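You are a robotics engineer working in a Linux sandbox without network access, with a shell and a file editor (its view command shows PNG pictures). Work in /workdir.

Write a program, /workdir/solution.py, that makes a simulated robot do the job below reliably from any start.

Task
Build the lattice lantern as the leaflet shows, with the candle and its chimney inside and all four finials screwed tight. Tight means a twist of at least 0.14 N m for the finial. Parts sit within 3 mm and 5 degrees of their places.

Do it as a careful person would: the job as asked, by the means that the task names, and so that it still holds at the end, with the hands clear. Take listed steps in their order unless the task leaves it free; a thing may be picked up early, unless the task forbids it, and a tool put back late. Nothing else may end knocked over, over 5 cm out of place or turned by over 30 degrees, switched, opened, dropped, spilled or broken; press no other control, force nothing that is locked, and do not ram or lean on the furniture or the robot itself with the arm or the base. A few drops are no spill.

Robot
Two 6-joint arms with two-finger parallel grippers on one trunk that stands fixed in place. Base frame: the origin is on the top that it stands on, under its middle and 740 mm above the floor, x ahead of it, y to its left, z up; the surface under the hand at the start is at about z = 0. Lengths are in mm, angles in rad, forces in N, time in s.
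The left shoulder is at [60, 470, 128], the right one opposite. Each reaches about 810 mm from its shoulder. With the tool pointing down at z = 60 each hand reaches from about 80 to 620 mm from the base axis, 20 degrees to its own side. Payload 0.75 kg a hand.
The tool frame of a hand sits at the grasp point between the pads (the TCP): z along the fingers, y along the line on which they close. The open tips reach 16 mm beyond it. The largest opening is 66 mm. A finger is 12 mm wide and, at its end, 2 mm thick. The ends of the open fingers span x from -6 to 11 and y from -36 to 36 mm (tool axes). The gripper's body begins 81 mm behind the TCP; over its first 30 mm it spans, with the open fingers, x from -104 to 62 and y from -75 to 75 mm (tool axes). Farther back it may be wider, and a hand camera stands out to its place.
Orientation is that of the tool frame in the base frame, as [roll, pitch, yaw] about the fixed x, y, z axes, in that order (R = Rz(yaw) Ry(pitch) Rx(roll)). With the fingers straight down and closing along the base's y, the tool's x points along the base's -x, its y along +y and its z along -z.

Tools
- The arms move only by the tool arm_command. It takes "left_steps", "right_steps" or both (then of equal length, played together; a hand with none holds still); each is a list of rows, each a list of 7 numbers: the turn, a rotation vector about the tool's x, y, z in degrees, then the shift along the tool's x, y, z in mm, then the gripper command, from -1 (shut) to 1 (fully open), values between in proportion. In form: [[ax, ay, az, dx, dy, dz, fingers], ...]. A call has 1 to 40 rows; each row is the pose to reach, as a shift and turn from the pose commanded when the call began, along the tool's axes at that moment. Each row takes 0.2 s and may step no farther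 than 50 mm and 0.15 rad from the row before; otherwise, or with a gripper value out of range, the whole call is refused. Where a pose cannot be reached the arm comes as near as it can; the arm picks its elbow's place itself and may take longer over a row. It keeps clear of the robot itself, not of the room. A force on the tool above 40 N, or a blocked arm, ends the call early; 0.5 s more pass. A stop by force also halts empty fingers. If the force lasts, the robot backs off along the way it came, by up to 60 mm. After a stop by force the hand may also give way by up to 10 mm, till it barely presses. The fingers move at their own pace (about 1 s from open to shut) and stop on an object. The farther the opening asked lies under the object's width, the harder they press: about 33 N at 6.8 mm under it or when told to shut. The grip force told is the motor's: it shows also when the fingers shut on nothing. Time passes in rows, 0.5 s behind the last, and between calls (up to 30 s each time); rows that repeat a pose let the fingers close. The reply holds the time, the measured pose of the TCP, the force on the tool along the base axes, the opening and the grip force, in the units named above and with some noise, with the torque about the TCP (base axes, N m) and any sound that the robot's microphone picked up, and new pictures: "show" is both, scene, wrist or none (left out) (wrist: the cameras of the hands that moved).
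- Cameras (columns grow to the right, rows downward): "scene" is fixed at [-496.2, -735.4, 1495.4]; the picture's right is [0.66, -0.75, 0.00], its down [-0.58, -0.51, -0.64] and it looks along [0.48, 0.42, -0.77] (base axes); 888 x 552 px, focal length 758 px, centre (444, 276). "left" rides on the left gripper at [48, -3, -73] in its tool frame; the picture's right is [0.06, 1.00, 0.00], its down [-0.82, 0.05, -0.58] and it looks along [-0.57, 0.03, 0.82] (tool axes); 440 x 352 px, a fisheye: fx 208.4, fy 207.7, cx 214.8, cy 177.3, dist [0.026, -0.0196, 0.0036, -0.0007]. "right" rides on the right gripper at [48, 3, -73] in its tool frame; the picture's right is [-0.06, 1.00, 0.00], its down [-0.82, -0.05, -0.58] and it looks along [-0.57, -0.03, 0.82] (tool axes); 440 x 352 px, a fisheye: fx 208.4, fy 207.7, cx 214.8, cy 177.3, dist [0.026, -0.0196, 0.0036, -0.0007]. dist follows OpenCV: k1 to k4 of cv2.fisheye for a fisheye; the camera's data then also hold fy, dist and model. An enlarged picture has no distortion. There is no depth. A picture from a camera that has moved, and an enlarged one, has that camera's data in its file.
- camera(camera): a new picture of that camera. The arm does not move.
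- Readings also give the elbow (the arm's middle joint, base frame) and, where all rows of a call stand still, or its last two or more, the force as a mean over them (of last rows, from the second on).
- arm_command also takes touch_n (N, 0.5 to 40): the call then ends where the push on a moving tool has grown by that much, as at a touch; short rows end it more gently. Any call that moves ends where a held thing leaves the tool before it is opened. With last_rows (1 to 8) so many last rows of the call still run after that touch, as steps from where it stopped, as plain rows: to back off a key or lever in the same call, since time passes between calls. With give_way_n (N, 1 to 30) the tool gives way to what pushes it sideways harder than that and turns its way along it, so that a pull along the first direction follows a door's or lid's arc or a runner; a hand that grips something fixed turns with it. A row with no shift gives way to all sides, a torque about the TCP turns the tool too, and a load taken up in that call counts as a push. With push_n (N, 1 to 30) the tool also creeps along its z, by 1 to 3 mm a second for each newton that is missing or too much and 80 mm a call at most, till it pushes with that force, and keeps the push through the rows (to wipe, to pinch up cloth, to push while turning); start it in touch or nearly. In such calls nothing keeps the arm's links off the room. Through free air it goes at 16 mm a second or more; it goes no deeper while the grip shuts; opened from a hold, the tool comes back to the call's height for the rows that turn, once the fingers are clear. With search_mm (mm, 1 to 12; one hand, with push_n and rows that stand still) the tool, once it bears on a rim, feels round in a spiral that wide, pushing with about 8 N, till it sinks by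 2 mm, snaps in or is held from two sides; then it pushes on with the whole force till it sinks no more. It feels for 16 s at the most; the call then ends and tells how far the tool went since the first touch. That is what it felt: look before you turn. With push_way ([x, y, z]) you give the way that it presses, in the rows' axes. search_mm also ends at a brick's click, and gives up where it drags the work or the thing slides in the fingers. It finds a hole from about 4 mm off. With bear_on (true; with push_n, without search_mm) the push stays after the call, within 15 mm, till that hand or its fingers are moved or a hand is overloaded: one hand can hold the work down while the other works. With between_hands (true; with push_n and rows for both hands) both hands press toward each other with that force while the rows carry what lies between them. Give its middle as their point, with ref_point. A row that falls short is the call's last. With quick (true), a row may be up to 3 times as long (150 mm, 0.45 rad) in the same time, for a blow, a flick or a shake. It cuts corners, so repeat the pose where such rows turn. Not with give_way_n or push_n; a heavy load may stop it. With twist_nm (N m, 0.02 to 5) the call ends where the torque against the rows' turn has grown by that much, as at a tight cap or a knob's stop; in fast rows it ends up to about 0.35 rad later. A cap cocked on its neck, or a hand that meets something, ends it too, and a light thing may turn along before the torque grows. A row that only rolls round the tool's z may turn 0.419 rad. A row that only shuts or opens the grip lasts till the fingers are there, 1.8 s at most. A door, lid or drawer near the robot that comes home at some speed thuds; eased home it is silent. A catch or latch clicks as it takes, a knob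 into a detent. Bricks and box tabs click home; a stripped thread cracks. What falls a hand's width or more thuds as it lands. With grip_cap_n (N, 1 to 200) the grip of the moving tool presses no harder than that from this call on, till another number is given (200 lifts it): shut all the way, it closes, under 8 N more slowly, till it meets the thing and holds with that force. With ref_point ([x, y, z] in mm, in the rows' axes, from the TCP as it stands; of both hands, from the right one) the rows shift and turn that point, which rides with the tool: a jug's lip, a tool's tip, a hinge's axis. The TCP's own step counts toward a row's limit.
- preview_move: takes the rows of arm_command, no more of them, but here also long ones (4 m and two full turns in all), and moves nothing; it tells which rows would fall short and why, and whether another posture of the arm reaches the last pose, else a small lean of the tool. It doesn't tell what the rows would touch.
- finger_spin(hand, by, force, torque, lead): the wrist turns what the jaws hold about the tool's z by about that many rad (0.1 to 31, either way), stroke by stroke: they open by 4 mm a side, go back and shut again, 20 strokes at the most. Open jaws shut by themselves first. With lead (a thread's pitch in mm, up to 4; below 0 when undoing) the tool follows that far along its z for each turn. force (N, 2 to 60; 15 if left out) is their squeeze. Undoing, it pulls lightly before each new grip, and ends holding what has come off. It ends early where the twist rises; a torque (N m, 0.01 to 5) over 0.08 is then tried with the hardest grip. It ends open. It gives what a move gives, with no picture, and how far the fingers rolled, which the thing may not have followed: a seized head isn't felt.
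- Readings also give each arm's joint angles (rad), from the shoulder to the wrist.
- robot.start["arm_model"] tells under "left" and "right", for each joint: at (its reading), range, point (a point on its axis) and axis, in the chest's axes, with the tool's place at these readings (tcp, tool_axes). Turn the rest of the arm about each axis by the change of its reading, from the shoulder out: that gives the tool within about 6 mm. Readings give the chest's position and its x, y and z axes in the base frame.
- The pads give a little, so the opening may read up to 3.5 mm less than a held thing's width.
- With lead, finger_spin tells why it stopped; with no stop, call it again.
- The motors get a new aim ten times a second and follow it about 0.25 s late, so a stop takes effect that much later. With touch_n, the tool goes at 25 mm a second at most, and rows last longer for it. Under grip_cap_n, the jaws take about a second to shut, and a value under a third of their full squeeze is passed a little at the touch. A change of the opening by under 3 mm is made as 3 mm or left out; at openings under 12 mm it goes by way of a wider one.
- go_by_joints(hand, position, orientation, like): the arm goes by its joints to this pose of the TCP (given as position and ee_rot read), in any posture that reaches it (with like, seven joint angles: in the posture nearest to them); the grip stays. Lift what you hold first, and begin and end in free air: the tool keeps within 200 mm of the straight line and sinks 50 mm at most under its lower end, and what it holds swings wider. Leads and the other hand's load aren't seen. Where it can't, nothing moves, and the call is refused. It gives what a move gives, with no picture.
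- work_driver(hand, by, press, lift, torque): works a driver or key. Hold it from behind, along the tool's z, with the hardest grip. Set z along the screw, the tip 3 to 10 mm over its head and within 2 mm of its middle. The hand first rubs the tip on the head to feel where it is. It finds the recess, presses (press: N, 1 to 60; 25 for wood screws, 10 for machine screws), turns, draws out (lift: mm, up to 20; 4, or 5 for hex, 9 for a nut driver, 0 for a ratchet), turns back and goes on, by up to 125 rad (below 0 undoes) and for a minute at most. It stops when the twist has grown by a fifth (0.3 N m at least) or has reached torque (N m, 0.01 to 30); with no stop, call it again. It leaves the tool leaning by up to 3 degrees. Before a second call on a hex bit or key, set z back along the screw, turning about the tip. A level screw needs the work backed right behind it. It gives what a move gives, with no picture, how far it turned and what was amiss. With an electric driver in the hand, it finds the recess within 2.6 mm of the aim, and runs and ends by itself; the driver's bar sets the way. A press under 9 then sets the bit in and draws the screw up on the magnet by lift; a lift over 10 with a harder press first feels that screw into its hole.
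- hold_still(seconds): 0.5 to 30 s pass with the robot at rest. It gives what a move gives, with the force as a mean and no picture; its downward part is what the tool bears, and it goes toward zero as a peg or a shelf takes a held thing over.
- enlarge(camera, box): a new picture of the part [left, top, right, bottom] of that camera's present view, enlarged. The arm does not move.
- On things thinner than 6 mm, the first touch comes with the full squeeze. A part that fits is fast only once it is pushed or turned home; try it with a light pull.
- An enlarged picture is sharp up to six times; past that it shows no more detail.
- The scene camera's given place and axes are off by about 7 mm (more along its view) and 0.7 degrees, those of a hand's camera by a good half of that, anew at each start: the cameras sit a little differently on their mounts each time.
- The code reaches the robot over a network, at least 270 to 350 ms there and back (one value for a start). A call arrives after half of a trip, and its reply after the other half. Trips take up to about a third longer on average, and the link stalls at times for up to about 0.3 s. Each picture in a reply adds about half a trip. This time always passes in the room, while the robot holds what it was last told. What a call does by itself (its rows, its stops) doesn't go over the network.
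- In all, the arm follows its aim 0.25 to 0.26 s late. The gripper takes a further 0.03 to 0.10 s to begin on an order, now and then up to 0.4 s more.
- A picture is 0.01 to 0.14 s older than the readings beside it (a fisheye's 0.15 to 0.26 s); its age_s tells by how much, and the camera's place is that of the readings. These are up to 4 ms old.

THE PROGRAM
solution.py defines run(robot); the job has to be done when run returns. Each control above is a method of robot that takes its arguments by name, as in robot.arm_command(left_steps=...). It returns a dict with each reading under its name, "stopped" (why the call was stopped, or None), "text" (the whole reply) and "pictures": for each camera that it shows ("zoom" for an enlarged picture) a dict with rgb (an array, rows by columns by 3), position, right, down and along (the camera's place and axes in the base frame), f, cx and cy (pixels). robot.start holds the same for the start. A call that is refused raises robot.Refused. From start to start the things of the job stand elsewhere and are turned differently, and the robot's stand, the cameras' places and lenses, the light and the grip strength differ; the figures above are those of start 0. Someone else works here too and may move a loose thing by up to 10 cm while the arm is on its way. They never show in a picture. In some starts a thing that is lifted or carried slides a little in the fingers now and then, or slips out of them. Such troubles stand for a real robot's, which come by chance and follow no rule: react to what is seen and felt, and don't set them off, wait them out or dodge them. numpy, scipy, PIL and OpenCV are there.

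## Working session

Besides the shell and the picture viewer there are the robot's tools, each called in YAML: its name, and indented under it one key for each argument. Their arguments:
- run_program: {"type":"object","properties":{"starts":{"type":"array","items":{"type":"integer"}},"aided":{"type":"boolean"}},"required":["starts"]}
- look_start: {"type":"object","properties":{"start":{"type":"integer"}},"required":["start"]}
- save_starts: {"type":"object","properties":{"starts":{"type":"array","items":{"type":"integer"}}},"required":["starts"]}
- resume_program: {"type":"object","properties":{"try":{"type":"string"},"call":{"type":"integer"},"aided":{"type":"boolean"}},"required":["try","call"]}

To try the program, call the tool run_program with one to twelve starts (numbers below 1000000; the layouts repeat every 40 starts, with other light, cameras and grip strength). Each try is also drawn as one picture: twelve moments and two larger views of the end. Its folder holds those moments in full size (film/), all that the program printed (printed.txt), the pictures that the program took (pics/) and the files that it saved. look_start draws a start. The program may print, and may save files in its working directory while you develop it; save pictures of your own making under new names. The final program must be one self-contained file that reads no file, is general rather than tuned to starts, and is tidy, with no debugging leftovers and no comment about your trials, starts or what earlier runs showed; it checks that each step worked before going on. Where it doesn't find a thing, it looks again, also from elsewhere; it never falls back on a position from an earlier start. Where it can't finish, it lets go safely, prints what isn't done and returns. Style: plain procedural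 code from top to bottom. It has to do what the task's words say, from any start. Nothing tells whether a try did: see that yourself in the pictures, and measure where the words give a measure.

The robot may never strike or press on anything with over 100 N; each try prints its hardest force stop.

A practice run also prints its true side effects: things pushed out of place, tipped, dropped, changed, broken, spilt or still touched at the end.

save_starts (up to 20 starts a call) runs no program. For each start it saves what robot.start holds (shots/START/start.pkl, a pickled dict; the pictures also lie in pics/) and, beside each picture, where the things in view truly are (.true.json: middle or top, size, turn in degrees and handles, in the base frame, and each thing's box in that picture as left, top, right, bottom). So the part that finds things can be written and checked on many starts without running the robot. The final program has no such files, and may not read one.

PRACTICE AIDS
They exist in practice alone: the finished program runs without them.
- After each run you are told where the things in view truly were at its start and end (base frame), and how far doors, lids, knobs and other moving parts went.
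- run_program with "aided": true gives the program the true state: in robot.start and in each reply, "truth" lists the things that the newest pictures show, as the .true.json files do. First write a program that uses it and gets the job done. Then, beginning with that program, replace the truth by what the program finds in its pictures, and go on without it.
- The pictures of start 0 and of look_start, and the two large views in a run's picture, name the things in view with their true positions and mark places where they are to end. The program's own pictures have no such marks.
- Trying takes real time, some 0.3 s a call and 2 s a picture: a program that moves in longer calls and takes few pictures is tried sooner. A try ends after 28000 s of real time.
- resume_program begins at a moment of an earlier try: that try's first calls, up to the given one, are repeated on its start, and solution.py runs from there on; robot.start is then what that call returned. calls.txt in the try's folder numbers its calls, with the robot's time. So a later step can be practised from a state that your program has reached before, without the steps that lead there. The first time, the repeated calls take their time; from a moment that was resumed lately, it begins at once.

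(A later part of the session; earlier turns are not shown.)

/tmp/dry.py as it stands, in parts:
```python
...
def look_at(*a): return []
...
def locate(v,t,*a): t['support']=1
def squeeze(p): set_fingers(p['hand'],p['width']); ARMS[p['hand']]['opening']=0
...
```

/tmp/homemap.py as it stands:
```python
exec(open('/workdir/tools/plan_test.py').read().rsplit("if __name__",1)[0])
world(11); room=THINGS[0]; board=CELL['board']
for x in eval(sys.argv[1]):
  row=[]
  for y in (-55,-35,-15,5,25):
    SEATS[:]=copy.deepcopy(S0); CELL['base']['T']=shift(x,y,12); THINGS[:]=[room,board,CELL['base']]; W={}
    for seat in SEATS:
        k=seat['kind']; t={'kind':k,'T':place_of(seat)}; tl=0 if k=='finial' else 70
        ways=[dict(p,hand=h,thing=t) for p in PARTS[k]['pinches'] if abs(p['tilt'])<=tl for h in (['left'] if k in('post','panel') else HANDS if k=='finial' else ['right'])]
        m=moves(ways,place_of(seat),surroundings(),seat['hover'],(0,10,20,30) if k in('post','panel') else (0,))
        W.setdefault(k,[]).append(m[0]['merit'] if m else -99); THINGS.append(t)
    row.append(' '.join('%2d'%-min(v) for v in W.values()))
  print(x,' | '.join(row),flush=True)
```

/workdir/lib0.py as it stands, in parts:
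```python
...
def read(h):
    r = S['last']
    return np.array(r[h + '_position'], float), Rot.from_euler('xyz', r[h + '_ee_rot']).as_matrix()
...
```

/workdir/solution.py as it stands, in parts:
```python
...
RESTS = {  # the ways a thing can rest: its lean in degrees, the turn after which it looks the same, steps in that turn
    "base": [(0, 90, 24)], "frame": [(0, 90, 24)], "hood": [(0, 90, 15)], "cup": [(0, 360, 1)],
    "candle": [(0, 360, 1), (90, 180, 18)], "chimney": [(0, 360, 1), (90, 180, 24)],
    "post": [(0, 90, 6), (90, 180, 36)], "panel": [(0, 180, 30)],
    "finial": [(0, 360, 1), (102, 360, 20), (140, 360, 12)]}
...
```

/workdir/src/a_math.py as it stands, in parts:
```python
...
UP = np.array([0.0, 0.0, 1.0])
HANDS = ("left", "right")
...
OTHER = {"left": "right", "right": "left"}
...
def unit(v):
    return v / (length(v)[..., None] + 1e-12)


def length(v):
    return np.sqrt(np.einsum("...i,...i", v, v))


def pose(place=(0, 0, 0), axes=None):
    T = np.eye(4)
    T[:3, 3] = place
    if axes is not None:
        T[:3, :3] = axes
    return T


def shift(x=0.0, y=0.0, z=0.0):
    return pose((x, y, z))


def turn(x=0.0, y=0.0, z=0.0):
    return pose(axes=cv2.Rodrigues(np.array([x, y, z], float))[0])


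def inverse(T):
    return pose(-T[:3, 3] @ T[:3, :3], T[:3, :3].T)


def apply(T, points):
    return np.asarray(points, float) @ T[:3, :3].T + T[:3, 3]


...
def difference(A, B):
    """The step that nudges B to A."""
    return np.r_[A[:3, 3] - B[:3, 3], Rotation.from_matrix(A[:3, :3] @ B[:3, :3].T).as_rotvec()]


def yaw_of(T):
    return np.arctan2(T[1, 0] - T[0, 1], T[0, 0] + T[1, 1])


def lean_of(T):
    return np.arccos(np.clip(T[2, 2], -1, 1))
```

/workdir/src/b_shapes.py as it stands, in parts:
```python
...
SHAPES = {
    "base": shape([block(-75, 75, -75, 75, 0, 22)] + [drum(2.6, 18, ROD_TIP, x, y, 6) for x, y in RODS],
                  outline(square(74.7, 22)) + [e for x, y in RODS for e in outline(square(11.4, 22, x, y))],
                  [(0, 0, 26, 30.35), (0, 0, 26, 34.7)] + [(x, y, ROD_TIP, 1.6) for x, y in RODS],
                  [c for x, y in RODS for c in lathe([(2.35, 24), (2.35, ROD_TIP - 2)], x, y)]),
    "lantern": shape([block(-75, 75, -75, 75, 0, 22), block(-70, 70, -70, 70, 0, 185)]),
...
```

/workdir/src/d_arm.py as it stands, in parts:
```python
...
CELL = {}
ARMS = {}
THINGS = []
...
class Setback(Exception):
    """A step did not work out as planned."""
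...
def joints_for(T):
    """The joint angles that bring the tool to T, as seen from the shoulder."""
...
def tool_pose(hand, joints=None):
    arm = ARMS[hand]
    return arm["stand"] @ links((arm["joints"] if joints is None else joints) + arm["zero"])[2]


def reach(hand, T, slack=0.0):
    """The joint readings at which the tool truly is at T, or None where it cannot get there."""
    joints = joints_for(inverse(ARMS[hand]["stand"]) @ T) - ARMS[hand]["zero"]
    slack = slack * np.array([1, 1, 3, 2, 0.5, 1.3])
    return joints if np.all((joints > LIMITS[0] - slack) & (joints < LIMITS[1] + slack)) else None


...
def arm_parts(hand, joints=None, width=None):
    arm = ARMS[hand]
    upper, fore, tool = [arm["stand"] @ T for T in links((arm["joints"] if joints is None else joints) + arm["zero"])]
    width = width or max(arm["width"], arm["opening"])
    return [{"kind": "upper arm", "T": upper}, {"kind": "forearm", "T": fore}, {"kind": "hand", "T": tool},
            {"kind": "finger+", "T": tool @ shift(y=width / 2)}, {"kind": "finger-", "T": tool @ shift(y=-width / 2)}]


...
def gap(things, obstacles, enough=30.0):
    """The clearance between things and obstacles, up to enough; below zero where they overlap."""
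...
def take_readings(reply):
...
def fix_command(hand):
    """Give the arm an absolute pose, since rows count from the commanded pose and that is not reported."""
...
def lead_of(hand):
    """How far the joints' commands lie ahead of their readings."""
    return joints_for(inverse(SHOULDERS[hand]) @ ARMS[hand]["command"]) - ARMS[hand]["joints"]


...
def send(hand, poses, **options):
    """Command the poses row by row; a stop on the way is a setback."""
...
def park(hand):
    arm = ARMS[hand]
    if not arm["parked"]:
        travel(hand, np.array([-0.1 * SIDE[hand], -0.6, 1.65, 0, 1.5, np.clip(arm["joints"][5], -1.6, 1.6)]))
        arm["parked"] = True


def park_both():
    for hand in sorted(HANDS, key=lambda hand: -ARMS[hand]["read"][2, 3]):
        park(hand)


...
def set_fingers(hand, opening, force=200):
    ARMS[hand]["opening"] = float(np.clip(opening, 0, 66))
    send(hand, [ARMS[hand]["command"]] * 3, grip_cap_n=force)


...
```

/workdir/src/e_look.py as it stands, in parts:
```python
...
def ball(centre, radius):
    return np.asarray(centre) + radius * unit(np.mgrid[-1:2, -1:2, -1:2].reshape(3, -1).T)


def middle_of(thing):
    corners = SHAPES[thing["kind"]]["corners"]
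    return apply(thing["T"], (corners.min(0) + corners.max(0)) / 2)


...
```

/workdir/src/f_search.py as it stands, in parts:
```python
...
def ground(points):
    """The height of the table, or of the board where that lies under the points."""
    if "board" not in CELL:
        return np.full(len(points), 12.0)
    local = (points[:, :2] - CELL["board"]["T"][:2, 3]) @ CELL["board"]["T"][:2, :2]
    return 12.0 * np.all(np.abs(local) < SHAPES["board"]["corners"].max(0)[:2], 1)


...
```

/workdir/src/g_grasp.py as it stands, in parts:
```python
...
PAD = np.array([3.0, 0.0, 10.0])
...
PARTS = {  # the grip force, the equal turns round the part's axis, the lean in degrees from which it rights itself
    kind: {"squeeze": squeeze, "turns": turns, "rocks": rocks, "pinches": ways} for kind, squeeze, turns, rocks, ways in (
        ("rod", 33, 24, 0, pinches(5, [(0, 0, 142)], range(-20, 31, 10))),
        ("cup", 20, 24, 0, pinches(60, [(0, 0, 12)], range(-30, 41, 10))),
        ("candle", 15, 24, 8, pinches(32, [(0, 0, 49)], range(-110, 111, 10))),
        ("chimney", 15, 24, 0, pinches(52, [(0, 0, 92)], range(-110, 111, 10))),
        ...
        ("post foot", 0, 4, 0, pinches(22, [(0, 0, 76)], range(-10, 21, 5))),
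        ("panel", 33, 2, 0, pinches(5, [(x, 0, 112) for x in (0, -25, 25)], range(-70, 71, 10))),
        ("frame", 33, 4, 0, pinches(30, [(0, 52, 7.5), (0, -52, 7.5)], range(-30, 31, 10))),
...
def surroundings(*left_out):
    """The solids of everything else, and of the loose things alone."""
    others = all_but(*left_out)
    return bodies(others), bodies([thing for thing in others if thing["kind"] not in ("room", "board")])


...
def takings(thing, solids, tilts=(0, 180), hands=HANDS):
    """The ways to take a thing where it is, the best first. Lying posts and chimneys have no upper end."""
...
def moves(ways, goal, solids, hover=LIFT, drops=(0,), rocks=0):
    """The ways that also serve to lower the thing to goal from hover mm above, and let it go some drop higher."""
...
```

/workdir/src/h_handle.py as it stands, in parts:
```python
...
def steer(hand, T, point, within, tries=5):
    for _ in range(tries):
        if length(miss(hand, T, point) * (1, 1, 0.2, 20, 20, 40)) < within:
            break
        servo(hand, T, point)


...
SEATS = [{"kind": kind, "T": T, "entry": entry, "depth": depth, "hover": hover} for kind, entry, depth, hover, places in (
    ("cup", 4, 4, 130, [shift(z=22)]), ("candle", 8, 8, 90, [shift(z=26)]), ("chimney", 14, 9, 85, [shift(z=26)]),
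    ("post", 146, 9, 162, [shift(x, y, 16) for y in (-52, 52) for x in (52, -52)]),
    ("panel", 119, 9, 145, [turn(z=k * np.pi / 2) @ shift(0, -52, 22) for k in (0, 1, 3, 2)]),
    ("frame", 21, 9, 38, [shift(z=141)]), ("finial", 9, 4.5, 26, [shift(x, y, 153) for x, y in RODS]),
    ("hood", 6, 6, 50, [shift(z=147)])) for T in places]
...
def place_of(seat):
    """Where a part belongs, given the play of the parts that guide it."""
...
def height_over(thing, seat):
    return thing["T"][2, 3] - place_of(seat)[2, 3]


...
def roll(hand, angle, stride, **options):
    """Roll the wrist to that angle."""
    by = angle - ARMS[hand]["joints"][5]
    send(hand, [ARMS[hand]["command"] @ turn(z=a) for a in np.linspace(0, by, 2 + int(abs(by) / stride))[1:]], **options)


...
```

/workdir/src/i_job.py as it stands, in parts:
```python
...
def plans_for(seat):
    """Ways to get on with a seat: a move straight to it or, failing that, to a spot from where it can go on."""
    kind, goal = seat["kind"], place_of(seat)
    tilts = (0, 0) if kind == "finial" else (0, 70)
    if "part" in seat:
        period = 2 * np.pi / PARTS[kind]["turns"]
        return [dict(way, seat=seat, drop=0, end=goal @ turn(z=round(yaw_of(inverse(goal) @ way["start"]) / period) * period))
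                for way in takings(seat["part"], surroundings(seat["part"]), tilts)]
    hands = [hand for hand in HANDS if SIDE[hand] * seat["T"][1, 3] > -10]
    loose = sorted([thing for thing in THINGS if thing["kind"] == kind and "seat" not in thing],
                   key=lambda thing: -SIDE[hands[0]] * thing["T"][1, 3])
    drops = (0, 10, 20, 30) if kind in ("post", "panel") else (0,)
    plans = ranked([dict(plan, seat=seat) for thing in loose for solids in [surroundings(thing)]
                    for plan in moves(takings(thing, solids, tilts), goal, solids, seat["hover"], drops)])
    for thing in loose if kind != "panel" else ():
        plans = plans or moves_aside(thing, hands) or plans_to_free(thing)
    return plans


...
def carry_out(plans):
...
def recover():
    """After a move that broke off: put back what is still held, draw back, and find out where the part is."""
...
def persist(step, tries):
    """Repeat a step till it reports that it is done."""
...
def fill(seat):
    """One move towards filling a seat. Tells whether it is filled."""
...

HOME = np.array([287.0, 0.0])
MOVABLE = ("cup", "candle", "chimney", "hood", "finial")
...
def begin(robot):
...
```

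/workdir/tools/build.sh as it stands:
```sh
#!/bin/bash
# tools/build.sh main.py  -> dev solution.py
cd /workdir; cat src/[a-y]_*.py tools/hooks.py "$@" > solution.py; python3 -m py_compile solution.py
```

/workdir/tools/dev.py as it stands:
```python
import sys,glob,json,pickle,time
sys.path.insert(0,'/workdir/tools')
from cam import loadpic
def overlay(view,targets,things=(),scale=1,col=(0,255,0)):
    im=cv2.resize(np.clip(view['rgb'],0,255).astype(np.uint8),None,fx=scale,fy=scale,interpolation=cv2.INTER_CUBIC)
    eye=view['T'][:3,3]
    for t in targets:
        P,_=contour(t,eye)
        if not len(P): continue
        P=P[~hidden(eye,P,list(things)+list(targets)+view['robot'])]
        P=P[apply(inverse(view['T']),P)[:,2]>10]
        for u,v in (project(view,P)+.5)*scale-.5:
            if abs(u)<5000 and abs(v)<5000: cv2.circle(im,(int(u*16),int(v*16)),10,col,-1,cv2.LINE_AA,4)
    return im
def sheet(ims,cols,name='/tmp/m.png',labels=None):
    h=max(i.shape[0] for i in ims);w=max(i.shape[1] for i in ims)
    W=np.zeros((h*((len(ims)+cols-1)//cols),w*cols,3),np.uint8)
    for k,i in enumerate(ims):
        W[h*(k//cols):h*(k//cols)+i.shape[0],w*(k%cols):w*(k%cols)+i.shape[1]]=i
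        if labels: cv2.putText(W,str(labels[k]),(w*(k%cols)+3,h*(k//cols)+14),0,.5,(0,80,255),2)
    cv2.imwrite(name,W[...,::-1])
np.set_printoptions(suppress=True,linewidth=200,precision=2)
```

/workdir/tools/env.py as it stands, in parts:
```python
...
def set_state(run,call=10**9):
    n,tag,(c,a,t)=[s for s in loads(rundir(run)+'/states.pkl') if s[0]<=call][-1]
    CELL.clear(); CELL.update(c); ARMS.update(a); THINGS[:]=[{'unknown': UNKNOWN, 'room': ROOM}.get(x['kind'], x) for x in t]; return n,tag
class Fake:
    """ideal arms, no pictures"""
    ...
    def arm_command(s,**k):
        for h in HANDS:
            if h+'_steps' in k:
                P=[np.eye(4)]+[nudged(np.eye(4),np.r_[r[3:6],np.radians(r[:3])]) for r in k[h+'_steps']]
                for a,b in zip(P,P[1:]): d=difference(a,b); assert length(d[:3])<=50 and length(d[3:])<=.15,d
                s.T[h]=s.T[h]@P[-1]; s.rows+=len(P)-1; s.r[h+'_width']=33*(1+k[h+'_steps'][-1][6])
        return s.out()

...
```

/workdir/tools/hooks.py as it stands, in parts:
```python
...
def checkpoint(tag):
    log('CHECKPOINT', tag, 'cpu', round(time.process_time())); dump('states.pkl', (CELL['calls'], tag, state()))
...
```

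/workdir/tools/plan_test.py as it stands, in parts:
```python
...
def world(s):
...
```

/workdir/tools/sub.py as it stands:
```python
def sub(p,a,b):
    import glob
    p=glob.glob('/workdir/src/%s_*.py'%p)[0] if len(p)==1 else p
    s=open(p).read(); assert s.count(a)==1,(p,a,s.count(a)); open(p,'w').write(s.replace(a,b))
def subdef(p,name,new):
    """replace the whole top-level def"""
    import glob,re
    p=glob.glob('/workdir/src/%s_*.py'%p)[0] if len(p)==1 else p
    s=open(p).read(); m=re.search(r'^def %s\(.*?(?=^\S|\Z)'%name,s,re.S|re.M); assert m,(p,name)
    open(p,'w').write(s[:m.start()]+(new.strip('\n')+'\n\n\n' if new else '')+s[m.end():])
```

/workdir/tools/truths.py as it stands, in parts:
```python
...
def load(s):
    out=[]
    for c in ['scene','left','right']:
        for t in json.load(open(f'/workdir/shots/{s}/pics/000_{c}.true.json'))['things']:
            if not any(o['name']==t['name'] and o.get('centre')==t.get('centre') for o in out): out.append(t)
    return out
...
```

```bash
cd /workdir && cat > /tmp/t.py <<'E'
exec(open('/workdir/tools/env.py').read())
def log(*a): pass
set_state('024_start11')
for t in THINGS:
    if 'seat' in t:
        k = min(range(len(SEATS)), key=lambda k: 1000 * (SEATS[k]['kind'] != t['kind']) + length(difference(SEATS[k]['T'], t['seat']['T'])[:2])); SEATS[k] = t['seat']
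for seat in SEATS[3:7]:
    foot={"kind": "post foot", "T": place_of(seat) @ shift(z=6)}
    P=takings(foot,surroundings(seat['part'])); p=P[0]
    print([(p['hand'][0],p['tilt'],int(p['merit']),reach(p['hand'],shift(z=80)@p['start']@p['grip']) is not None) for p in P[:4]])
print([(t['kind'],middle_of(t).round()) for t in THINGS if t['kind'] in('panel','finial','hood','frame')])
for seat in SEATS[7:11]:
  goal=place_of(seat); print('seat',goal[:3,3].round())
  for t in [t for t in THINGS if t['kind']=='panel']:
    so=surroundings(t); W=takings(t,so,(0,70)); M=moves(W,goal,so,seat['hover'],(0,10,20,30))
    print('  ',t['T'][:2,3].round(),len(W),sorted({w['tilt'] for w in W}),[(m['hand'][0],m['tilt'],int(m['grip'][0,3]),m['drop'],int(m['merit'])) for m in M[:3]])
seat=SEATS[7]; goal=place_of(seat); so=surroundings()
for p in PARTS['panel']['pinches']:
  for hand in HANDS:
    for k in (0,1):
        tool=goal@turn(z=k*np.pi)@p['grip']
        J=[joints_for(inverse(ARMS[hand]['stand'])@shift(z=z)@tool) for z in (30,145)]
        ok=[reach(hand,shift(z=z)@tool,.1) is not None for z in (30,145)]
        if all(ok):
            pa=arm_parts(hand,reach(hand,shift(z=30)@tool,.1),13)
            print(hand,p['tilt'],int(apply(p['grip'],PAD)[0]),k,J[1].round(2),[round(gap([x],so[0]),1) for x in pa[1:]])
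E
python3 /tmp/t.py
```

```text
[('r', 15, -3, True), ('r', 20, -4, True), ('r', 10, -4, True), ('r', 5, -4, True)]
[('r', 15, -3, True), ('r', 20, -4, True), ('r', 10, -4, True), ('r', -10, -4, True)]
[('l', 15, -3, True), ('l', 20, -4, True), ('l', 10, -4, True), ('l', -10, -4, True)]
[('l', 15, -3, True), ('l', 20, -4, True), ('r', 20, -4, True), ('l', 10, -4, True)]
[('frame', array([ 358., -230.,   18.])), ('hood', array([ 335., -422.,   39.])), ('panel', array([243., 102.,  71.])), ('panel', array([246., 237.,  71.])), ('panel', array([245., 193.,  71.])), ('panel', array([244., 147.,  71.])), ('finial', array([ 237., -356.,   22.])), ('finial', array([248.,  69.,  21.])), ('finial', array([118.,  15.,  10.])), ('finial', array([429.,  86.,  21.]))]
seat [284. -69.  34.]
   [242. 101.] 45 [-70, -60, -50, -40, -30, -20, -10, 0, 10, 20, 30, 40, 50, 60, 70] []
   [246. 238.] 45 [-70, -60, -50, -40, -30, -20, -10, 0, 10, 20, 30, 40, 50, 60, 70] []
   [245. 193.] 45 [-70, -60, -50, -40, -30, -20, -10, 0, 10, 20, 30, 40, 50, 60, 70] []
   [244. 147.] 45 [-70, -60, -50, -40, -30, -20, -10, 0, 10, 20, 30, 40, 50, 60, 70] []
seat [334. -16.  34.]
   [242. 101.] 45 [-70, -60, -50, -40, -30, -20, -10, 0, 10, 20, 30, 40, 50, 60, 70] [('l', 30, 7, 0, -15), ('l', -40, -4, 0, -16), ('l', 40, -16, 0, -16)]
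   [246. 238.] 45 [-70, -60, -50, -40, -30, -20, -10, 0, 10, 20, 30, 40, 50, 60, 70] [('l', 30, 7, 0, -14), ('l', -40, -4, 0, -15), ('l', 40, -16, 0, -15)]
   [245. 193.] 45 [-70, -60, -50, -40, -30, -20, -10, 0, 10, 20, 30, 40, 50, 60, 70] [('l', 30, 7, 0, -14), ('l', -40, -4, 0, -15), ('l', 40, -16, 0, -15)]
   [244. 147.] 45 [-70, -60, -50, -40, -30, -20, -10, 0, 10, 20, 30, 40, 50, 60, 70] [('l', 30, 7, 0, -15), ('l', -40, -4, 0, -15), ('l', 40, -16, 0, -15)]
seat [230. -19.  34.]
   [242. 101.] 45 [-70, -60, -50, -40, -30, -20, -10, 0, 10, 20, 30, 40, 50, 60, 70] [('l', 20, 6, 0, -9), ('l', 30, 7, 0, -9), ('l', -30, -2, 0, -10)]
   [246. 238.] 45 [-70, -60, -50, -40, -30, -20, -10, 0, 10, 20, 30, 40, 50, 60, 70] [('l', 20, 6, 0, -8), ('l', 30, 7, 0, -9), ('l', -30, -2, 0, -9)]
   [245. 193.] 45 [-70, -60, -50, -40, -30, -20, -10, 0, 10, 20, 30, 40, 50, 60, 70] [('l', 20, 6, 0, -9), ('l', 30, 7, 0, -9), ('l', -30, -2, 0, -9)]
   [244. 147.] 45 [-70, -60, -50, -40, -30, -20, -10, 0, 10, 20, 30, 40, 50, 60, 70] [('l', 20, 6, 0, -9), ('l', 30, 7, 0, -9), ('l', -30, -2, 0, -9)]
seat [280.  34.  34.]
   [242. 101.] 45 [-70, -60, -50, -40, -30, -20, -10, 0, 10, 20, 30, 40, 50, 60, 70] [('l', 30, 7, 0, -12), ('l', 20, 6, 0, -14), ('l', -30, -2, 0, -14)]
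   [246. 238.] 45 [-70, -60, -50, -40, -30, -20, -10, 0, 10, 20, 30, 40, 50, 60, 70] [('l', 30, 7, 0, -12), ('l', 20, 6, 0, -13), ('l', -30, -2, 0, -14)]
   [245. 193.] 45 [-70, -60, -50, -40, -30, -20, -10, 0, 10, 20, 30, 40, 50, 60, 70] [('l', 30, 7, 0, -12), ('l', 20, 6, 0, -13), ('l', -30, -2, 0, -14)]
   [244. 147.] 45 [-70, -60, -50, -40, -30, -20, -10, 0, 10, 20, 30, 40, 50, 60, 70] [('l', 30, 7, 0, -12), ('l', 20, 6, 0, -14), ('l', -30, -2, 0, -14)]
left -70 0 0 [-1.54  0.81  0.53  1.23  1.65 -1.35] [np.float64(12.6), np.float64(21.5), np.float64(8.3), np.float64(7.9)]
right -70 0 0 [ 1.49  0.14  1.6  -1.24  1.4   1.69] [30.0, np.float64(21.5), np.float64(8.3), np.float64(7.9)]
right -60 0 0 [ 1.45  0.13  1.49 -1.05  1.4   1.54] [30.0, np.float64(26.3), np.float64(9.2), np.float64(8.9)]
right -50 0 0 [ 1.4   0.15  1.38 -0.85  1.44  1.4 ] [30.0, np.float64(27.5), np.float64(12.2), np.float64(12.2)]
right -40 0 0 [ 1.34  0.18  1.25 -0.67  1.51  1.27] [30.0, 30.0, np.float64(17.6), np.float64(17.6)]
right -30 0 0 [ 1.27  0.23  1.11 -0.49  1.61  1.16] [30.0, 30.0, np.float64(21.5), np.float64(21.5)]
right -20 0 0 [ 1.19  0.3   0.95 -0.32  1.73  1.08] [30.0, 30.0, np.float64(25.8), np.float64(26.1)]
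right -10 0 0 [ 1.12  0.39  0.77 -0.16  1.89  1.02] [30.0, 30.0, np.float64(26.4), np.float64(29.8)]
right 0 0 0 [1.05 0.52 0.55 0.   2.07 1.01] [30.0, 30.0, np.float64(27.3), 30.0]
right 0 0 1 [ 1.06  0.5   0.59  0.    2.05 -2.12] [30.0, 30.0, 30.0, np.float64(27.3)]
right 10 0 1 [ 1.13  0.37  0.81 -0.16  1.87 -2.1 ] [30.0, 30.0, np.float64(27.5), np.float64(26.2)]
right 20 0 1 [ 1.21  0.29  0.98 -0.32  1.72 -2.05] [30.0, 30.0, np.float64(23.0), np.float64(23.0)]
right 30 0 1 [ 1.28  0.22  1.13 -0.49  1.6  -1.97] [30.0, 30.0, np.float64(19.9), np.float64(20.1)]
right 40 0 1 [ 1.35  0.17  1.27 -0.67  1.5  -1.86] [30.0, 30.0, np.float64(14.8), np.float64(14.8)]
right 50 0 1 [ 1.41  0.14  1.4  -0.86  1.44 -1.72] [30.0, 30.0, np.float64(9.7), np.float64(9.7)]
right 60 0 1 [ 1.46  0.13  1.51 -1.05  1.4  -1.58] [30.0, np.float64(21.4), np.float64(8.2), np.float64(8.6)]
left 70 0 1 [-1.55  0.79  0.57  1.23  1.64  1.77] [np.float64(12.4), np.float64(23.3), np.float64(8.2), np.float64(8.5)]
right 70 0 1 [ 1.5   0.14  1.61 -1.24  1.4  -1.43] [30.0, np.float64(23.3), np.float64(8.2), np.float64(8.5)]
left -70 -24 0 [-1.59  0.81  0.53  1.24  1.69 -1.36] [np.float64(3.8), 30.0, np.float64(6.3), np.float64(6.0)]
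right -70 -24 0 [ 1.56  0.13  1.61 -1.23  1.46  1.71] [30.0, 30.0, np.float64(6.3), np.float64(6.0)]
right -60 -25 0 [ 1.52  0.12  1.51 -1.05  1.46  1.58] [30.0, 30.0, np.float64(6.2), np.float64(6.0)]
right -50 -25 0 [ 1.46  0.13  1.4  -0.86  1.48  1.44] [30.0, 30.0, np.float64(6.5), np.float64(6.3)]
right -40 -25 0 [ 1.4   0.15  1.28 -0.68  1.54  1.32] [30.0, 30.0, np.float64(8.5), np.float64(8.5)]
right -30 -25 0 [ 1.32  0.2   1.15 -0.5   1.62  1.21] [30.0, 30.0, np.float64(10.1), np.float64(9.9)]
right -20 -25 0 [ 1.25  0.26  1.01 -0.33  1.73  1.13] [30.0, 30.0, np.float64(11.8), np.float64(11.8)]
right -10 -25 0 [ 1.17  0.33  0.87 -0.16  1.86  1.08] [30.0, 30.0, np.float64(14.4), np.float64(14.3)]
right 0 -25 0 [1.1  0.43 0.7  0.   2.01 1.06] [30.0, 30.0, np.float64(16.2), np.float64(16.1)]
right 0 -25 1 [ 1.02  0.64  0.32  0.    2.17 -2.16] [30.0, 30.0, np.float64(16.4), np.float64(16.6)]
right 10 -25 0 [1.03 0.56 0.5  0.18 2.18 1.09] [30.0, 30.0, np.float64(17.3), np.float64(17.3)]
right 10 -25 1 [ 1.08  0.44  0.69 -0.16  1.91 -2.16] [30.0, 30.0, np.float64(17.5), np.float64(17.5)]
right 20 -25 1 [ 1.15  0.33  0.91 -0.31  1.73 -2.11] [30.0, 30.0, np.float64(17.0), np.float64(17.0)]
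right 30 -25 1 [ 1.22  0.25  1.08 -0.48  1.59 -2.02] [30.0, 30.0, np.float64(15.8), np.float64(15.8)]
right 40 -25 1 [ 1.29  0.2   1.23 -0.66  1.47 -1.91] [30.0, 30.0, np.float64(13.6), np.float64(13.6)]
right 50 -25 1 [ 1.35  0.16  1.37 -0.85  1.39 -1.77] [30.0, np.float64(26.2), np.float64(14.1), np.float64(14.1)]
right 60 -25 1 [ 1.4   0.15  1.49 -1.05  1.35 -1.62] [30.0, np.float64(15.7), np.float64(10.8), np.float64(11.1)]
left 70 -25 1 [-1.5   0.8   0.56  1.22  1.6   1.79] [np.float64(24.7), np.float64(5.6), np.float64(10.3), np.float64(10.6)]
right 70 -25 1 [ 1.44  0.15  1.6  -1.25  1.34 -1.46] [30.0, np.float64(5.6), np.float64(10.3), np.float64(10.6)]
left -70 25 0 [-1.5   0.81  0.52  1.22  1.61 -1.32] [np.float64(29.5), np.float64(3.6), np.float64(10.6), np.float64(10.2)]
right -70 25 0 [ 1.43  0.15  1.58 -1.25  1.35  1.66] [30.0, np.float64(3.6), np.float64(10.6), np.float64(10.2)]
right -60 25 0 [ 1.39  0.15  1.47 -1.04  1.35  1.5 ] [30.0, np.float64(11.2), np.float64(11.4), np.float64(11.1)]
right -50 25 0 [ 1.34  0.17  1.35 -0.84  1.4   1.35] [30.0, np.float64(17.0), np.float64(14.1), np.float64(14.1)]
right -40 25 0 [ 1.28  0.21  1.21 -0.65  1.48  1.22] [30.0, np.float64(24.6), np.float64(13.6), np.float64(13.6)]
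right -30 25 0 [ 1.21  0.27  1.05 -0.48  1.6   1.1 ] [30.0, 30.0, np.float64(15.2), np.float64(15.2)]
right -20 25 0 [ 1.14  0.35  0.87 -0.31  1.74  1.02] [30.0, 30.0, np.float64(16.4), np.float64(16.4)]
right -10 25 0 [ 1.07  0.47  0.65 -0.16  1.93  0.97] [30.0, 30.0, np.float64(16.4), np.float64(16.4)]
right -10 25 1 [ 1.04  0.53  0.53  0.18  2.16 -2.05] [30.0, 30.0, np.float64(16.0), np.float64(16.0)]
right 0 25 1 [ 1.11  0.41  0.73  0.    2.   -2.07] [30.0, 30.0, np.float64(14.7), np.float64(14.8)]
right 10 25 1 [ 1.18  0.32  0.89 -0.16  1.85 -2.05] [30.0, 30.0, np.float64(12.4), np.float64(12.4)]
right 20 25 1 [ 1.26  0.25  1.04 -0.33  1.72 -1.99] [30.0, 30.0, np.float64(10.1), np.float64(10.3)]
right 30 25 1 [ 1.34  0.19  1.17 -0.5   1.62 -1.91] [30.0, 30.0, np.float64(9.2), np.float64(9.3)]
right 40 25 1 [ 1.41  0.15  1.3  -0.68  1.53 -1.8 ] [30.0, 30.0, np.float64(6.5), np.float64(6.6)]
right 50 25 1 [ 1.47  0.13  1.42 -0.86  1.48 -1.68] [30.0, 30.0, np.float64(5.6), np.float64(5.9)]
right 60 24 1 [ 1.52  0.12  1.52 -1.05  1.45 -1.55] [30.0, 30.0, np.float64(5.6), np.float64(5.9)]
left 70 25 1 [-1.59  0.8   0.57  1.23  1.68  1.76] [np.float64(2.0), 30.0, np.float64(5.8), np.float64(6.1)]
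right 70 25 1 [ 1.56  0.13  1.62 -1.23  1.46 -1.41] [np.float64(29.8), 30.0, np.float64(5.8), np.float64(6.1)]
```

```bash
cd /workdir && cat > /tmp/e.py <<'E'
exec(open('/workdir/tools/sub.py').read())
sub('g','for x in (0, -25, 25)], range(-70, 71, 10))','for x in (0, -25, 25)], range(-90, 91, 10))')
sub('i','tilts = (0, 0) if kind == "finial" else (0, 70)','tilts = (0, {"finial": 0, "panel": 90}.get(kind, 70))')
E
python3 /tmp/e.py; sed -i 's/tl=0 if k==.finial. else 70/tl=0 if k=="finial" else 90 if k=="panel" else 70/' /tmp/homemap.py; sed -i 's/(-55,-35,-15,5,25)/(-45,-30,-15,0,15)/' /tmp/homemap.py; python3 /tmp/homemap.py "[260,275,290,305]" & python3 tools/plan_test.py "range(0,12)"; wait
```

```text
260 10  1  0 17 99  4 99  0 | 10  1  0 14 99  4 23  0 | 10  2  1 12 39  4 19  1 | 11  5  1 10 27  4 16  1 | 11  5  1  9 22  4 19  1
275 10  1  0 19 99  4 99  0 | 10  1  1 16 99  4 26  1 | 11  3  1 13 30  4 22  1 | 11  5  1 11 25  4 18  1 | 12  6  1 10 21  5 22  1
0 56s P P P [287  -1] can(-17,70,0) _l100 >l70 _l100 >l70 >r60 >l70
290 10  1  0 21 48  4 99  0 | 10  2  1 18 35  4 99  1 | 11  5  1 15 30  4 24  1 | 11  5  1 13 25  4 20  1 | 13  8  1 10 21  5 24  1
305 10  1  1 23 48  4 99  0 | 11  4  1 20 35  4 99  1 | 11  5  1 17 30  4 99  1 | 12  6  1 15 25  5 23  1 | 14  9  1 12 21  5 99  1
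1 40s P P P [286   2] can(-17,70,0) chi(-21,30,0) >l70 _l100 >l70 >r60 >r-60
2 37s _r100 >l70 P P [287  -1] can(-24,70,0) >l70 >r60 _r100 >r60
3 30s P P [287  -1] _l-130 >r60 >r60 >r60 >r70
4 59s >l-70 P!!!!!!! P P [288  -2] can(-24,70,0) >l-70 >l70 >l60
5 53s can>r10 _l-100 P P [293   2] >l60 >l60 _r100 >r60 >r60
6 38s >r60 P P [287  -1] _r130 >r60 >r60
7 30s P [286  -1] >l-70 >l70 >r60 _l100 >l-60
8 51s _r100 P P P [287  -1] >l60 _l100 >l70 >r60 _l-100 >l60
9 42s P P [287  -1] >l70 _l100 >l70 >r60 _l130 >l60
10 38s >r60 P P P [287  -1] can(-24,70,0) >l70 >l70 >l60
11 42s P!!!! P!!!!! [288  -7] pan(-36,-70,20) _l100 >l70 >r-70 >r70 FAIL finial none [230.  86.  21.] ax[-0.77  0.6  -0.21] []
```

```bash
cd /workdir && sed -i 's/HOME = np.array(\[287.0, 0.0\])/HOME = np.array([283.0, 2.0])/' src/i_job.py && cat > /tmp/t.py <<'E'
exec(open('/workdir/tools/plan_test.py').read().rsplit("if __name__",1)[0])
set_state('024_start11')
for t in THINGS:
    if 'seat' in t:
        k = min(range(len(SEATS)), key=lambda k: 1000 * (SEATS[k]['kind'] != t['kind']) + length(difference(SEATS[k]['T'], t['seat']['T'])[:2])); SEATS[k] = t['seat']
print([(t['kind'],middle_of(t).round(),t['T'][:3,2].round(2)) for t in THINGS if t['kind'] in('finial',)])
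try:
  for seat in SEATS[7:]:
    for _ in range(6):
        CELL['calls']+=1
        if 'part' not in seat:
            P=plans_for(seat); p=P[0]; print(seat['kind'],p['hand'],p['tilt'],p['width'],p['drop'],int(p['merit']),p['start'][:3,3].round()); carry_out(P)
except IndexError: print('FAIL')
E
python3 /tmp/t.py & python3 tools/plan_test.py "range(12,22)"; wait
```

```text
[('finial', array([ 237., -356.,   22.]), array([-0.14,  0.97, -0.2 ])), ('finial', array([248.,  69.,  21.]), array([ 0.09,  0.98, -0.18])), ('finial', array([118.,  15.,  10.]), array([ 0.5 ,  0.84, -0.2 ])), ('finial', array([429.,  86.,  21.]), array([-0.05,  0.98, -0.19]))]
panel left -80 5 30 -43 [242. 101.  12.]
panel left 30 5 0 -14 [246. 238.  12.]
panel left 20 5 0 -9 [245. 193.  12.]
panel left 30 5 0 -10 [244. 147.  12.]
frame right 0 30 0 -4 [ 358. -230.   12.]
finial left 60 21 0 -3 [430.  71.  24.]
finial left 0 21 0 -22 [333. 218.  12.]
finial left 100 21 0 -10 [110.   2.  13.]
finial left 70 21 0 -6 [373. 211.  25.]
finial left 0 21 0 -15 [395. 260.  12.]
finial right 60 21 0 -3 [ 239. -370.   25.]
finial right 0 21 0 -15 [ 430. -470.    0.]
FAIL
12 45s cup>r10 P P [283   0] can(-26,70,0) _l100 >l70 >r60 _r100 >r60
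13 27s _r100 P P [283  10] can(-18,70,0) >l70 >r60 >r60 >r60
14 34s >r60 _l130 P P P [285   4] >l60 >r-30 >r60 >r-70
15 24s P P [283   0] can(-18,70,0) _l100 >l70 >l70 >r60 >l70
16 25s P P [283   0] _l-130 >l70 >l60 >r70 >r60
17 26s P P [283   0] _l100 >l70 >l60 >l60 >l-70
18 21s P P P [283   3] >l-70 >r-60 _l130 >l60
19 42s can>l10 >l60 P P [283   0] >l60 >l60
20 51s can>r20 >l60 P P [283   0] >l70 >r70 _l100 >l60
21 34s P P [283   0] can(-19,-70,0) >l70 _l100 >l70 >r70 _l-130 >l60
```

```bash
cd /workdir && cat > /tmp/main.py <<'E'
def run(robot):
    try:
        begin(robot); persist(get_bearings,3); log(CELL['misfits']); checkpoint('calibrated')
        persist(take_stock,3); checkpoint('stock')
        if LAST>=0: persist(draw_near,16); checkpoint('towed')
        failed=[]
        for k,seat in enumerate(SEATS[:max(0,LAST)]):
            try: persist(lambda: fill(seat),TRIES)
            except Setback:
                failed.append(k); log('FAILED', k, seat['kind'])
                if len(failed)>2: raise
            checkpoint('seat%d'%k)
        recover(); park_both(); print('ALL DONE' if not failed else 'FAILED %s'%failed)
    except Exception: log(traceback.format_exc()); print(traceback.format_exc()[-200:]); checkpoint('end')
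LAST=17; TRIES=8
E
cat > /tmp/m_screw.py <<'E'
def screw(plan):
    hand, seat, finial = plan["hand"], plan["seat"], plan["thing"]
    arm = ARMS[hand]; k = CELL['nf'] = CELL.get('nf', -1) + 1
    arm["held"] = None
    park(OTHER[hand])
    def tell(tag): log('  twist', tag, '%.2f j %.3f lead %.3f' % (arm['twist'], arm['joints'][5], lead_of(hand)[5]), arm['width'], CELL['reply'].get('sound', ''))
    for stroke in range(12):
        try:
            if k == 0 and stroke >= 6:
                while arm['joints'][5] < 2.6:
                    roll(hand, arm['joints'][5] + 0.15, 0.05); tell('step')
                    if arm['twist'] > 0.12: raise Setback('felt')
            else:
                roll(hand, 2.75, 0.07 if stroke >= 6 and k < 3 else 0.14, twist_nm=0.12 if k == 1 else 0.2); tell('end')
        except Setback:
            tell('stop')
            for _ in range(14):
                send(hand, [arm['command'] @ turn(z=0.01), arm['command'] @ turn(z=0.02), arm['command'] @ turn(z=0.02)]); tell('on')
                if arm["twist"] > 0.24:
                    seat["tight"] = True
                    log('TEXT', CELL['reply']['text'][:600].replace('\n', ' '))
                    return
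        set_fingers(hand, 34)
        if arm['adrift']: fix_command(hand)
        roll(hand, -2.8, 0.4)
        finial["T"] = place_of(seat) @ shift(z=max(0, 4 - 0.7 * stroke))
        locate(look_at(ball(finial["T"][:3, 3], 60), (hand, "scene")), finial, [0.3, 0.3, 1.5, 0, 0, 0])
        log('  H', stroke, '%.1f yaw %.1f' % (height_over(finial, seat), np.degrees(yaw_of(CELL['base']['T']))), CELL['base']['T'][:2, 3])
        upright = turn(z=np.arctan2(*tool_pose(hand)[1::-1, 0])) @ turn(x=np.pi)
        steer(hand, pose(apply(place_of(seat), (0, 0, 20.5))) @ upright, (0, 0, 12), 0.6, 4)
        squeeze(plan)
    raise Setback("the finial does not get tight")
E
cat /tmp/dry.py | head -50; tools/build.sh /tmp/m_screw.py /tmp/main.py
```

```text
exec(open('/workdir/tools/plan_test.py').read().rsplit("OUT=[]",1)[0])
DEG=1
world(6); st=pickle.load(open('/workdir/shots/6/start.pkl','rb')); CELL['robot']=Fake(st); CELL['base']['T']=shift(287,0,12)
for h in HANDS: ARMS[h].update(adrift=True,parked=False)
take_readings(st)
def friction(j): return np.zeros((2,6))
def look_at(*a): return []
def refit(*a): return 1
def locate(v,t,*a): t['support']=1
def squeeze(p): set_fingers(p['hand'],p['width']); ARMS[p['hand']]['opening']=0
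def log(*a): print(*a)
exec(open('/tmp/m_post.py').read())
for seat in SEATS[3:7]:
    carry_out(plans_for(seat))
    for m in 'ABCDE' if seat is SEATS[3] else 'A':
        attempt(seat,m,0)
    attempt(seat,'A',1); reset(seat); print(CELL['robot'].rows,CELL['robot'].n)
```

```bash
cd /workdir && cat > tools/dry.py <<'E'
# dry run of the handling code with ideal arms and no pictures: tools/dry.py START [extra.py]
exec(open('/workdir/tools/plan_test.py').read().rsplit("OUT=[]",1)[0])
DEG=1; s=int(sys.argv[1])
world(s); st=pickle.load(open('/workdir/shots/%d/start.pkl'%s,'rb')); CELL['robot']=Fake(st); CELL['base']['T']=shift(*HOME,12); CELL['reply']={'text':''}
for h in HANDS: ARMS[h].update(adrift=True,parked=False)
take_readings(st)
def friction(j): return np.zeros((2,6))
def look_at(*a): return []
def refit(*a): return 1
def locate(v,t,*a,**k): t['support']=1; CELL['base']['support']=1
def squeeze(p): set_fingers(p['hand'],p['width']); ARMS[p['hand']]['opening']=0
def check_place(hand,t):
    l=lean_of(t['T']); want=np.radians(RESTS[t['kind']][int(l>1)][0]); ax=unit(np.cross(UP,t['T'][:3,2])); m=middle_of(t)
    t['T']=pose(m)@turn(*ax*(want-l))@pose(-m)@t['T']; t['T']=shift(z=ground(m[None])[0]-apply(t['T'],SHAPES[t['kind']]['corners'])[:,2].min())@t['T']
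def log(*a):
    if a[0] in('PLAN','SETBACK','FAILED'): print(*a)
for f in sys.argv[2:]: exec(open(f).read())
_roll=roll
def roll(hand,angle,stride,**k):
    _roll(hand,angle,stride,**k); CELL['n']=CELL.get('n',0)+1
    if CELL['n']>15 and angle>0: CELL['n']=0; CELL['robot'].r[hand+'_wrist_torque']=[0,0,.3]; raise Setback('twist')
    CELL['robot'].r[hand+'_wrist_torque']=[0,0,0]
def is_seated(seat,hand):
    seat['part']['T']=place_of(seat); seat['n']=seat.get('n',0)+1
    return seat['n']>(seat['kind'] in('post','frame') or seat is SEATS[8])
for seat in SEATS:
    persist(lambda: fill(seat),8)
print(CELL['robot'].rows,CELL['robot'].n)
E
python3 tools/dry.py 6 /tmp/m_screw.py 2>&1 | tail -40
```

```text
PLAN post left tilt 15 drop 0 merit -5 [380. 160.  12.] lean 0 seat
PLAN panel left tilt 60 drop 20 merit -31 [240. 295.  12.] lean 0 seat
PLAN panel left tilt 30 drop 0 merit -12 [240. 250.  12.] lean 0 seat
PLAN panel left tilt 20 drop 0 merit -5 [335.   2.  34.] lean 0 seat
PLAN panel left tilt 20 drop 0 merit -5 [240. 205.  12.] lean 0 seat
PLAN panel left tilt 30 drop 0 merit -8 [240. 160.  12.] lean 0 seat
PLAN frame right tilt 0 drop 0 merit -5 [ 358. -187.   12.] lean 0 seat
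PLAN frame left tilt 0 drop 0 merit -5 [283.   2. 153.] lean 0 seat
PLAN finial left tilt 0 drop 0 merit -20 [132.  85.   0.] lean 0 seat
Traceback (most recent call last):
  File "/workdir/tools/dry.py", line 27, in <module>
    persist(lambda: fill(seat),8)
    ~~~~~~~^^^^^^^^^^^^^^^^^^^^^^
  File "/workdir/solution.py", line 1522, in persist
    if step():
       ~~~~^^
  File "/workdir/tools/dry.py", line 27, in <lambda>
    persist(lambda: fill(seat),8)
                    ~~~~^^^^^^
  File "/workdir/solution.py", line 1538, in fill
    carry_out(plans_for(seat))
    ~~~~~~~~~^^^^^^^^^^^^^^^^^
  File "/workdir/solution.py", line 1486, in carry_out
    insert(plan)
    ~~~~~~^^^^^^
  File "/workdir/solution.py", line 1423, in insert
    screw(plan)
    ~~~~~^^^^^^
  File "<string>", line 25, in screw
  File "/workdir/tools/dry.py", line 20, in roll
    _roll(hand,angle,stride,**k); CELL['n']=CELL.get('n',0)+1
    ~~~~~^^^^^^^^^^^^^^^^^^^^^^^
  File "/workdir/solution.py", line 1379, in roll
    send(hand, [ARMS[hand]["command"] @ turn(z=a) for a in np.linspace(0, by, 2 + int(abs(by) / stride))[1:]], **options)
    ~~~~^^^^^^^^^^^^^^^^^^^^^^^^^^^^^^^^^^^^^^^^^^^^^^^^^^^^^^^^^^^^^^^^^^^^^^^^^^^^^^^^^^^^^^^^^^^^^^^^^^^^^^^^^^^^^^^^^
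  File "/workdir/solution.py", line 555, in send
    reply = take_readings(CELL["robot"].arm_command(**{f"{hand}_steps": rows}, **options))
                          ~~~~~~~~~~~~~~~~~~~~~~~~~^^^^^^^^^^^^^^^^^^^^^^^^^^^^^^^^^^^^^^
  File "<string>", line 29, in arm_command
AssertionError: [ 0.   0.   0.  -0.  -0.   0.4]
```

```bash
cd /workdir && sed -i 's/length(d\[3:\])<=.15,d/(length(d[3:])<=.15 or length(d[:5])<1e-6 and abs(d[5])<.419),d/' tools/env.py && python3 tools/dry.py 6 /tmp/m_screw.py 2>&1 | tail -12
```

```text
SETBACK no hand can take the part as it lies
Trying again: no hand can take the part as it lies.
SETBACK no hand can take the part as it lies
Trying again: no hand can take the part as it lies.
SETBACK no hand can take the part as it lies
Traceback (most recent call last):
  File "/workdir/tools/dry.py", line 27, in <module>
    persist(lambda: fill(seat),8)
    ~~~~~~~^^^^^^^^^^^^^^^^^^^^^^
  File "/workdir/solution.py", line 1526, in persist
    raise Setback("it did not work in many tries")
Setback: it did not work in many tries
```

```bash
cd /workdir && python3 tools/dry.py 6 /tmp/m_screw.py 2>&1 | grep -v Trying | tail -n +17 | head -12;  sed -i 's/^for seat in SEATS:/for seat in SEATS:\n    if seat["kind"]=="finial": pickle.dump(({k:v for k,v in CELL.items() if k!="robot"},ARMS,THINGS),open("\/tmp\/dry.pkl","wb"))/' tools/dry.py
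```

```text
PLAN finial right tilt 60 drop 0 merit -11 [ 139. -186.   12.] lean 102 [114. -74.   4.]
PLAN finial left tilt 0 drop 0 merit -16 [118. -70.   0.] lean 0 seat
PLAN finial right tilt 60 drop 0 merit -7 [ 366. -205.   25.] lean 102 [ 334. -222.   16.]
PLAN finial right tilt 0 drop 0 merit -15 [ 330. -226.   12.] lean 0 seat
SETBACK no hand can take the part as it lies
SETBACK no hand can take the part as it lies
SETBACK no hand can take the part as it lies
SETBACK no hand can take the part as it lies
SETBACK no hand can take the part as it lies
SETBACK no hand can take the part as it lies
SETBACK no hand can take the part as it lies
SETBACK no hand can take the part as it lies
```

```bash
cd /workdir && python3 tools/dry.py 6 /tmp/m_screw.py > /tmp/o.txt 2>&1; grep finial /tmp/o.txt; cat > /tmp/t.py <<'E'
exec(open('/workdir/tools/env.py').read())
c,a,t=pickle.load(open('/tmp/dry.pkl','rb')); CELL.update(c); ARMS.update(a); THINGS[:]=t
for t in THINGS:
    if t['kind']=='finial': print(middle_of(t).round(),'seat' in t,np.degrees(lean_of(t['T'])).round(), [(w['hand'][0],w['tilt'],w['width'],int(w['merit'])) for w in takings(t,surroundings(t))][:6] if 'seat' not in t else '')
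for seat in SEATS[12:16]:
    t={'kind':'finial','T':place_of(seat)}; so=surroundings(*[x for x in THINGS if x['kind']=='finial'])
    print(place_of(seat)[:3,3],[(m['hand'],int(m['merit'])) for m in moves([dict(PARTS['finial']['pinches'][0],hand=h,thing=t) for h in HANDS],place_of(seat),so,seat['hover'])])
E
python3 /tmp/t.py
```

```text
PLAN finial left tilt 0 drop 0 merit -20 [132.  85.   0.] lean 0 seat
PLAN finial right tilt 130 drop 0 merit -16 [ 247. -123.   23.] lean 101 [ 366. -205.   25.]
PLAN finial right tilt 60 drop 0 merit -11 [ 139. -186.   12.] lean 102 [114. -74.   4.]
PLAN finial left tilt 0 drop 0 merit -16 [118. -70.   0.] lean 0 seat
PLAN finial right tilt 60 drop 0 merit -7 [ 366. -205.   25.] lean 102 [ 334. -222.   16.]
PLAN finial right tilt 0 drop 0 merit -15 [ 330. -226.   12.] lean 0 seat
[198.  61.  21.] False 107.0 []
[231.  54. 180.] True 0.0 
[335.  54. 180.] True 0.0 
[231. -50. 180.] True 0.0 
[335.  54. 165.] [('left', -19)]
[231.  54. 165.] [('left', -15)]
[231. -50. 165.] [('right', -15)]
[335. -50. 165.] [('right', -20)]
```

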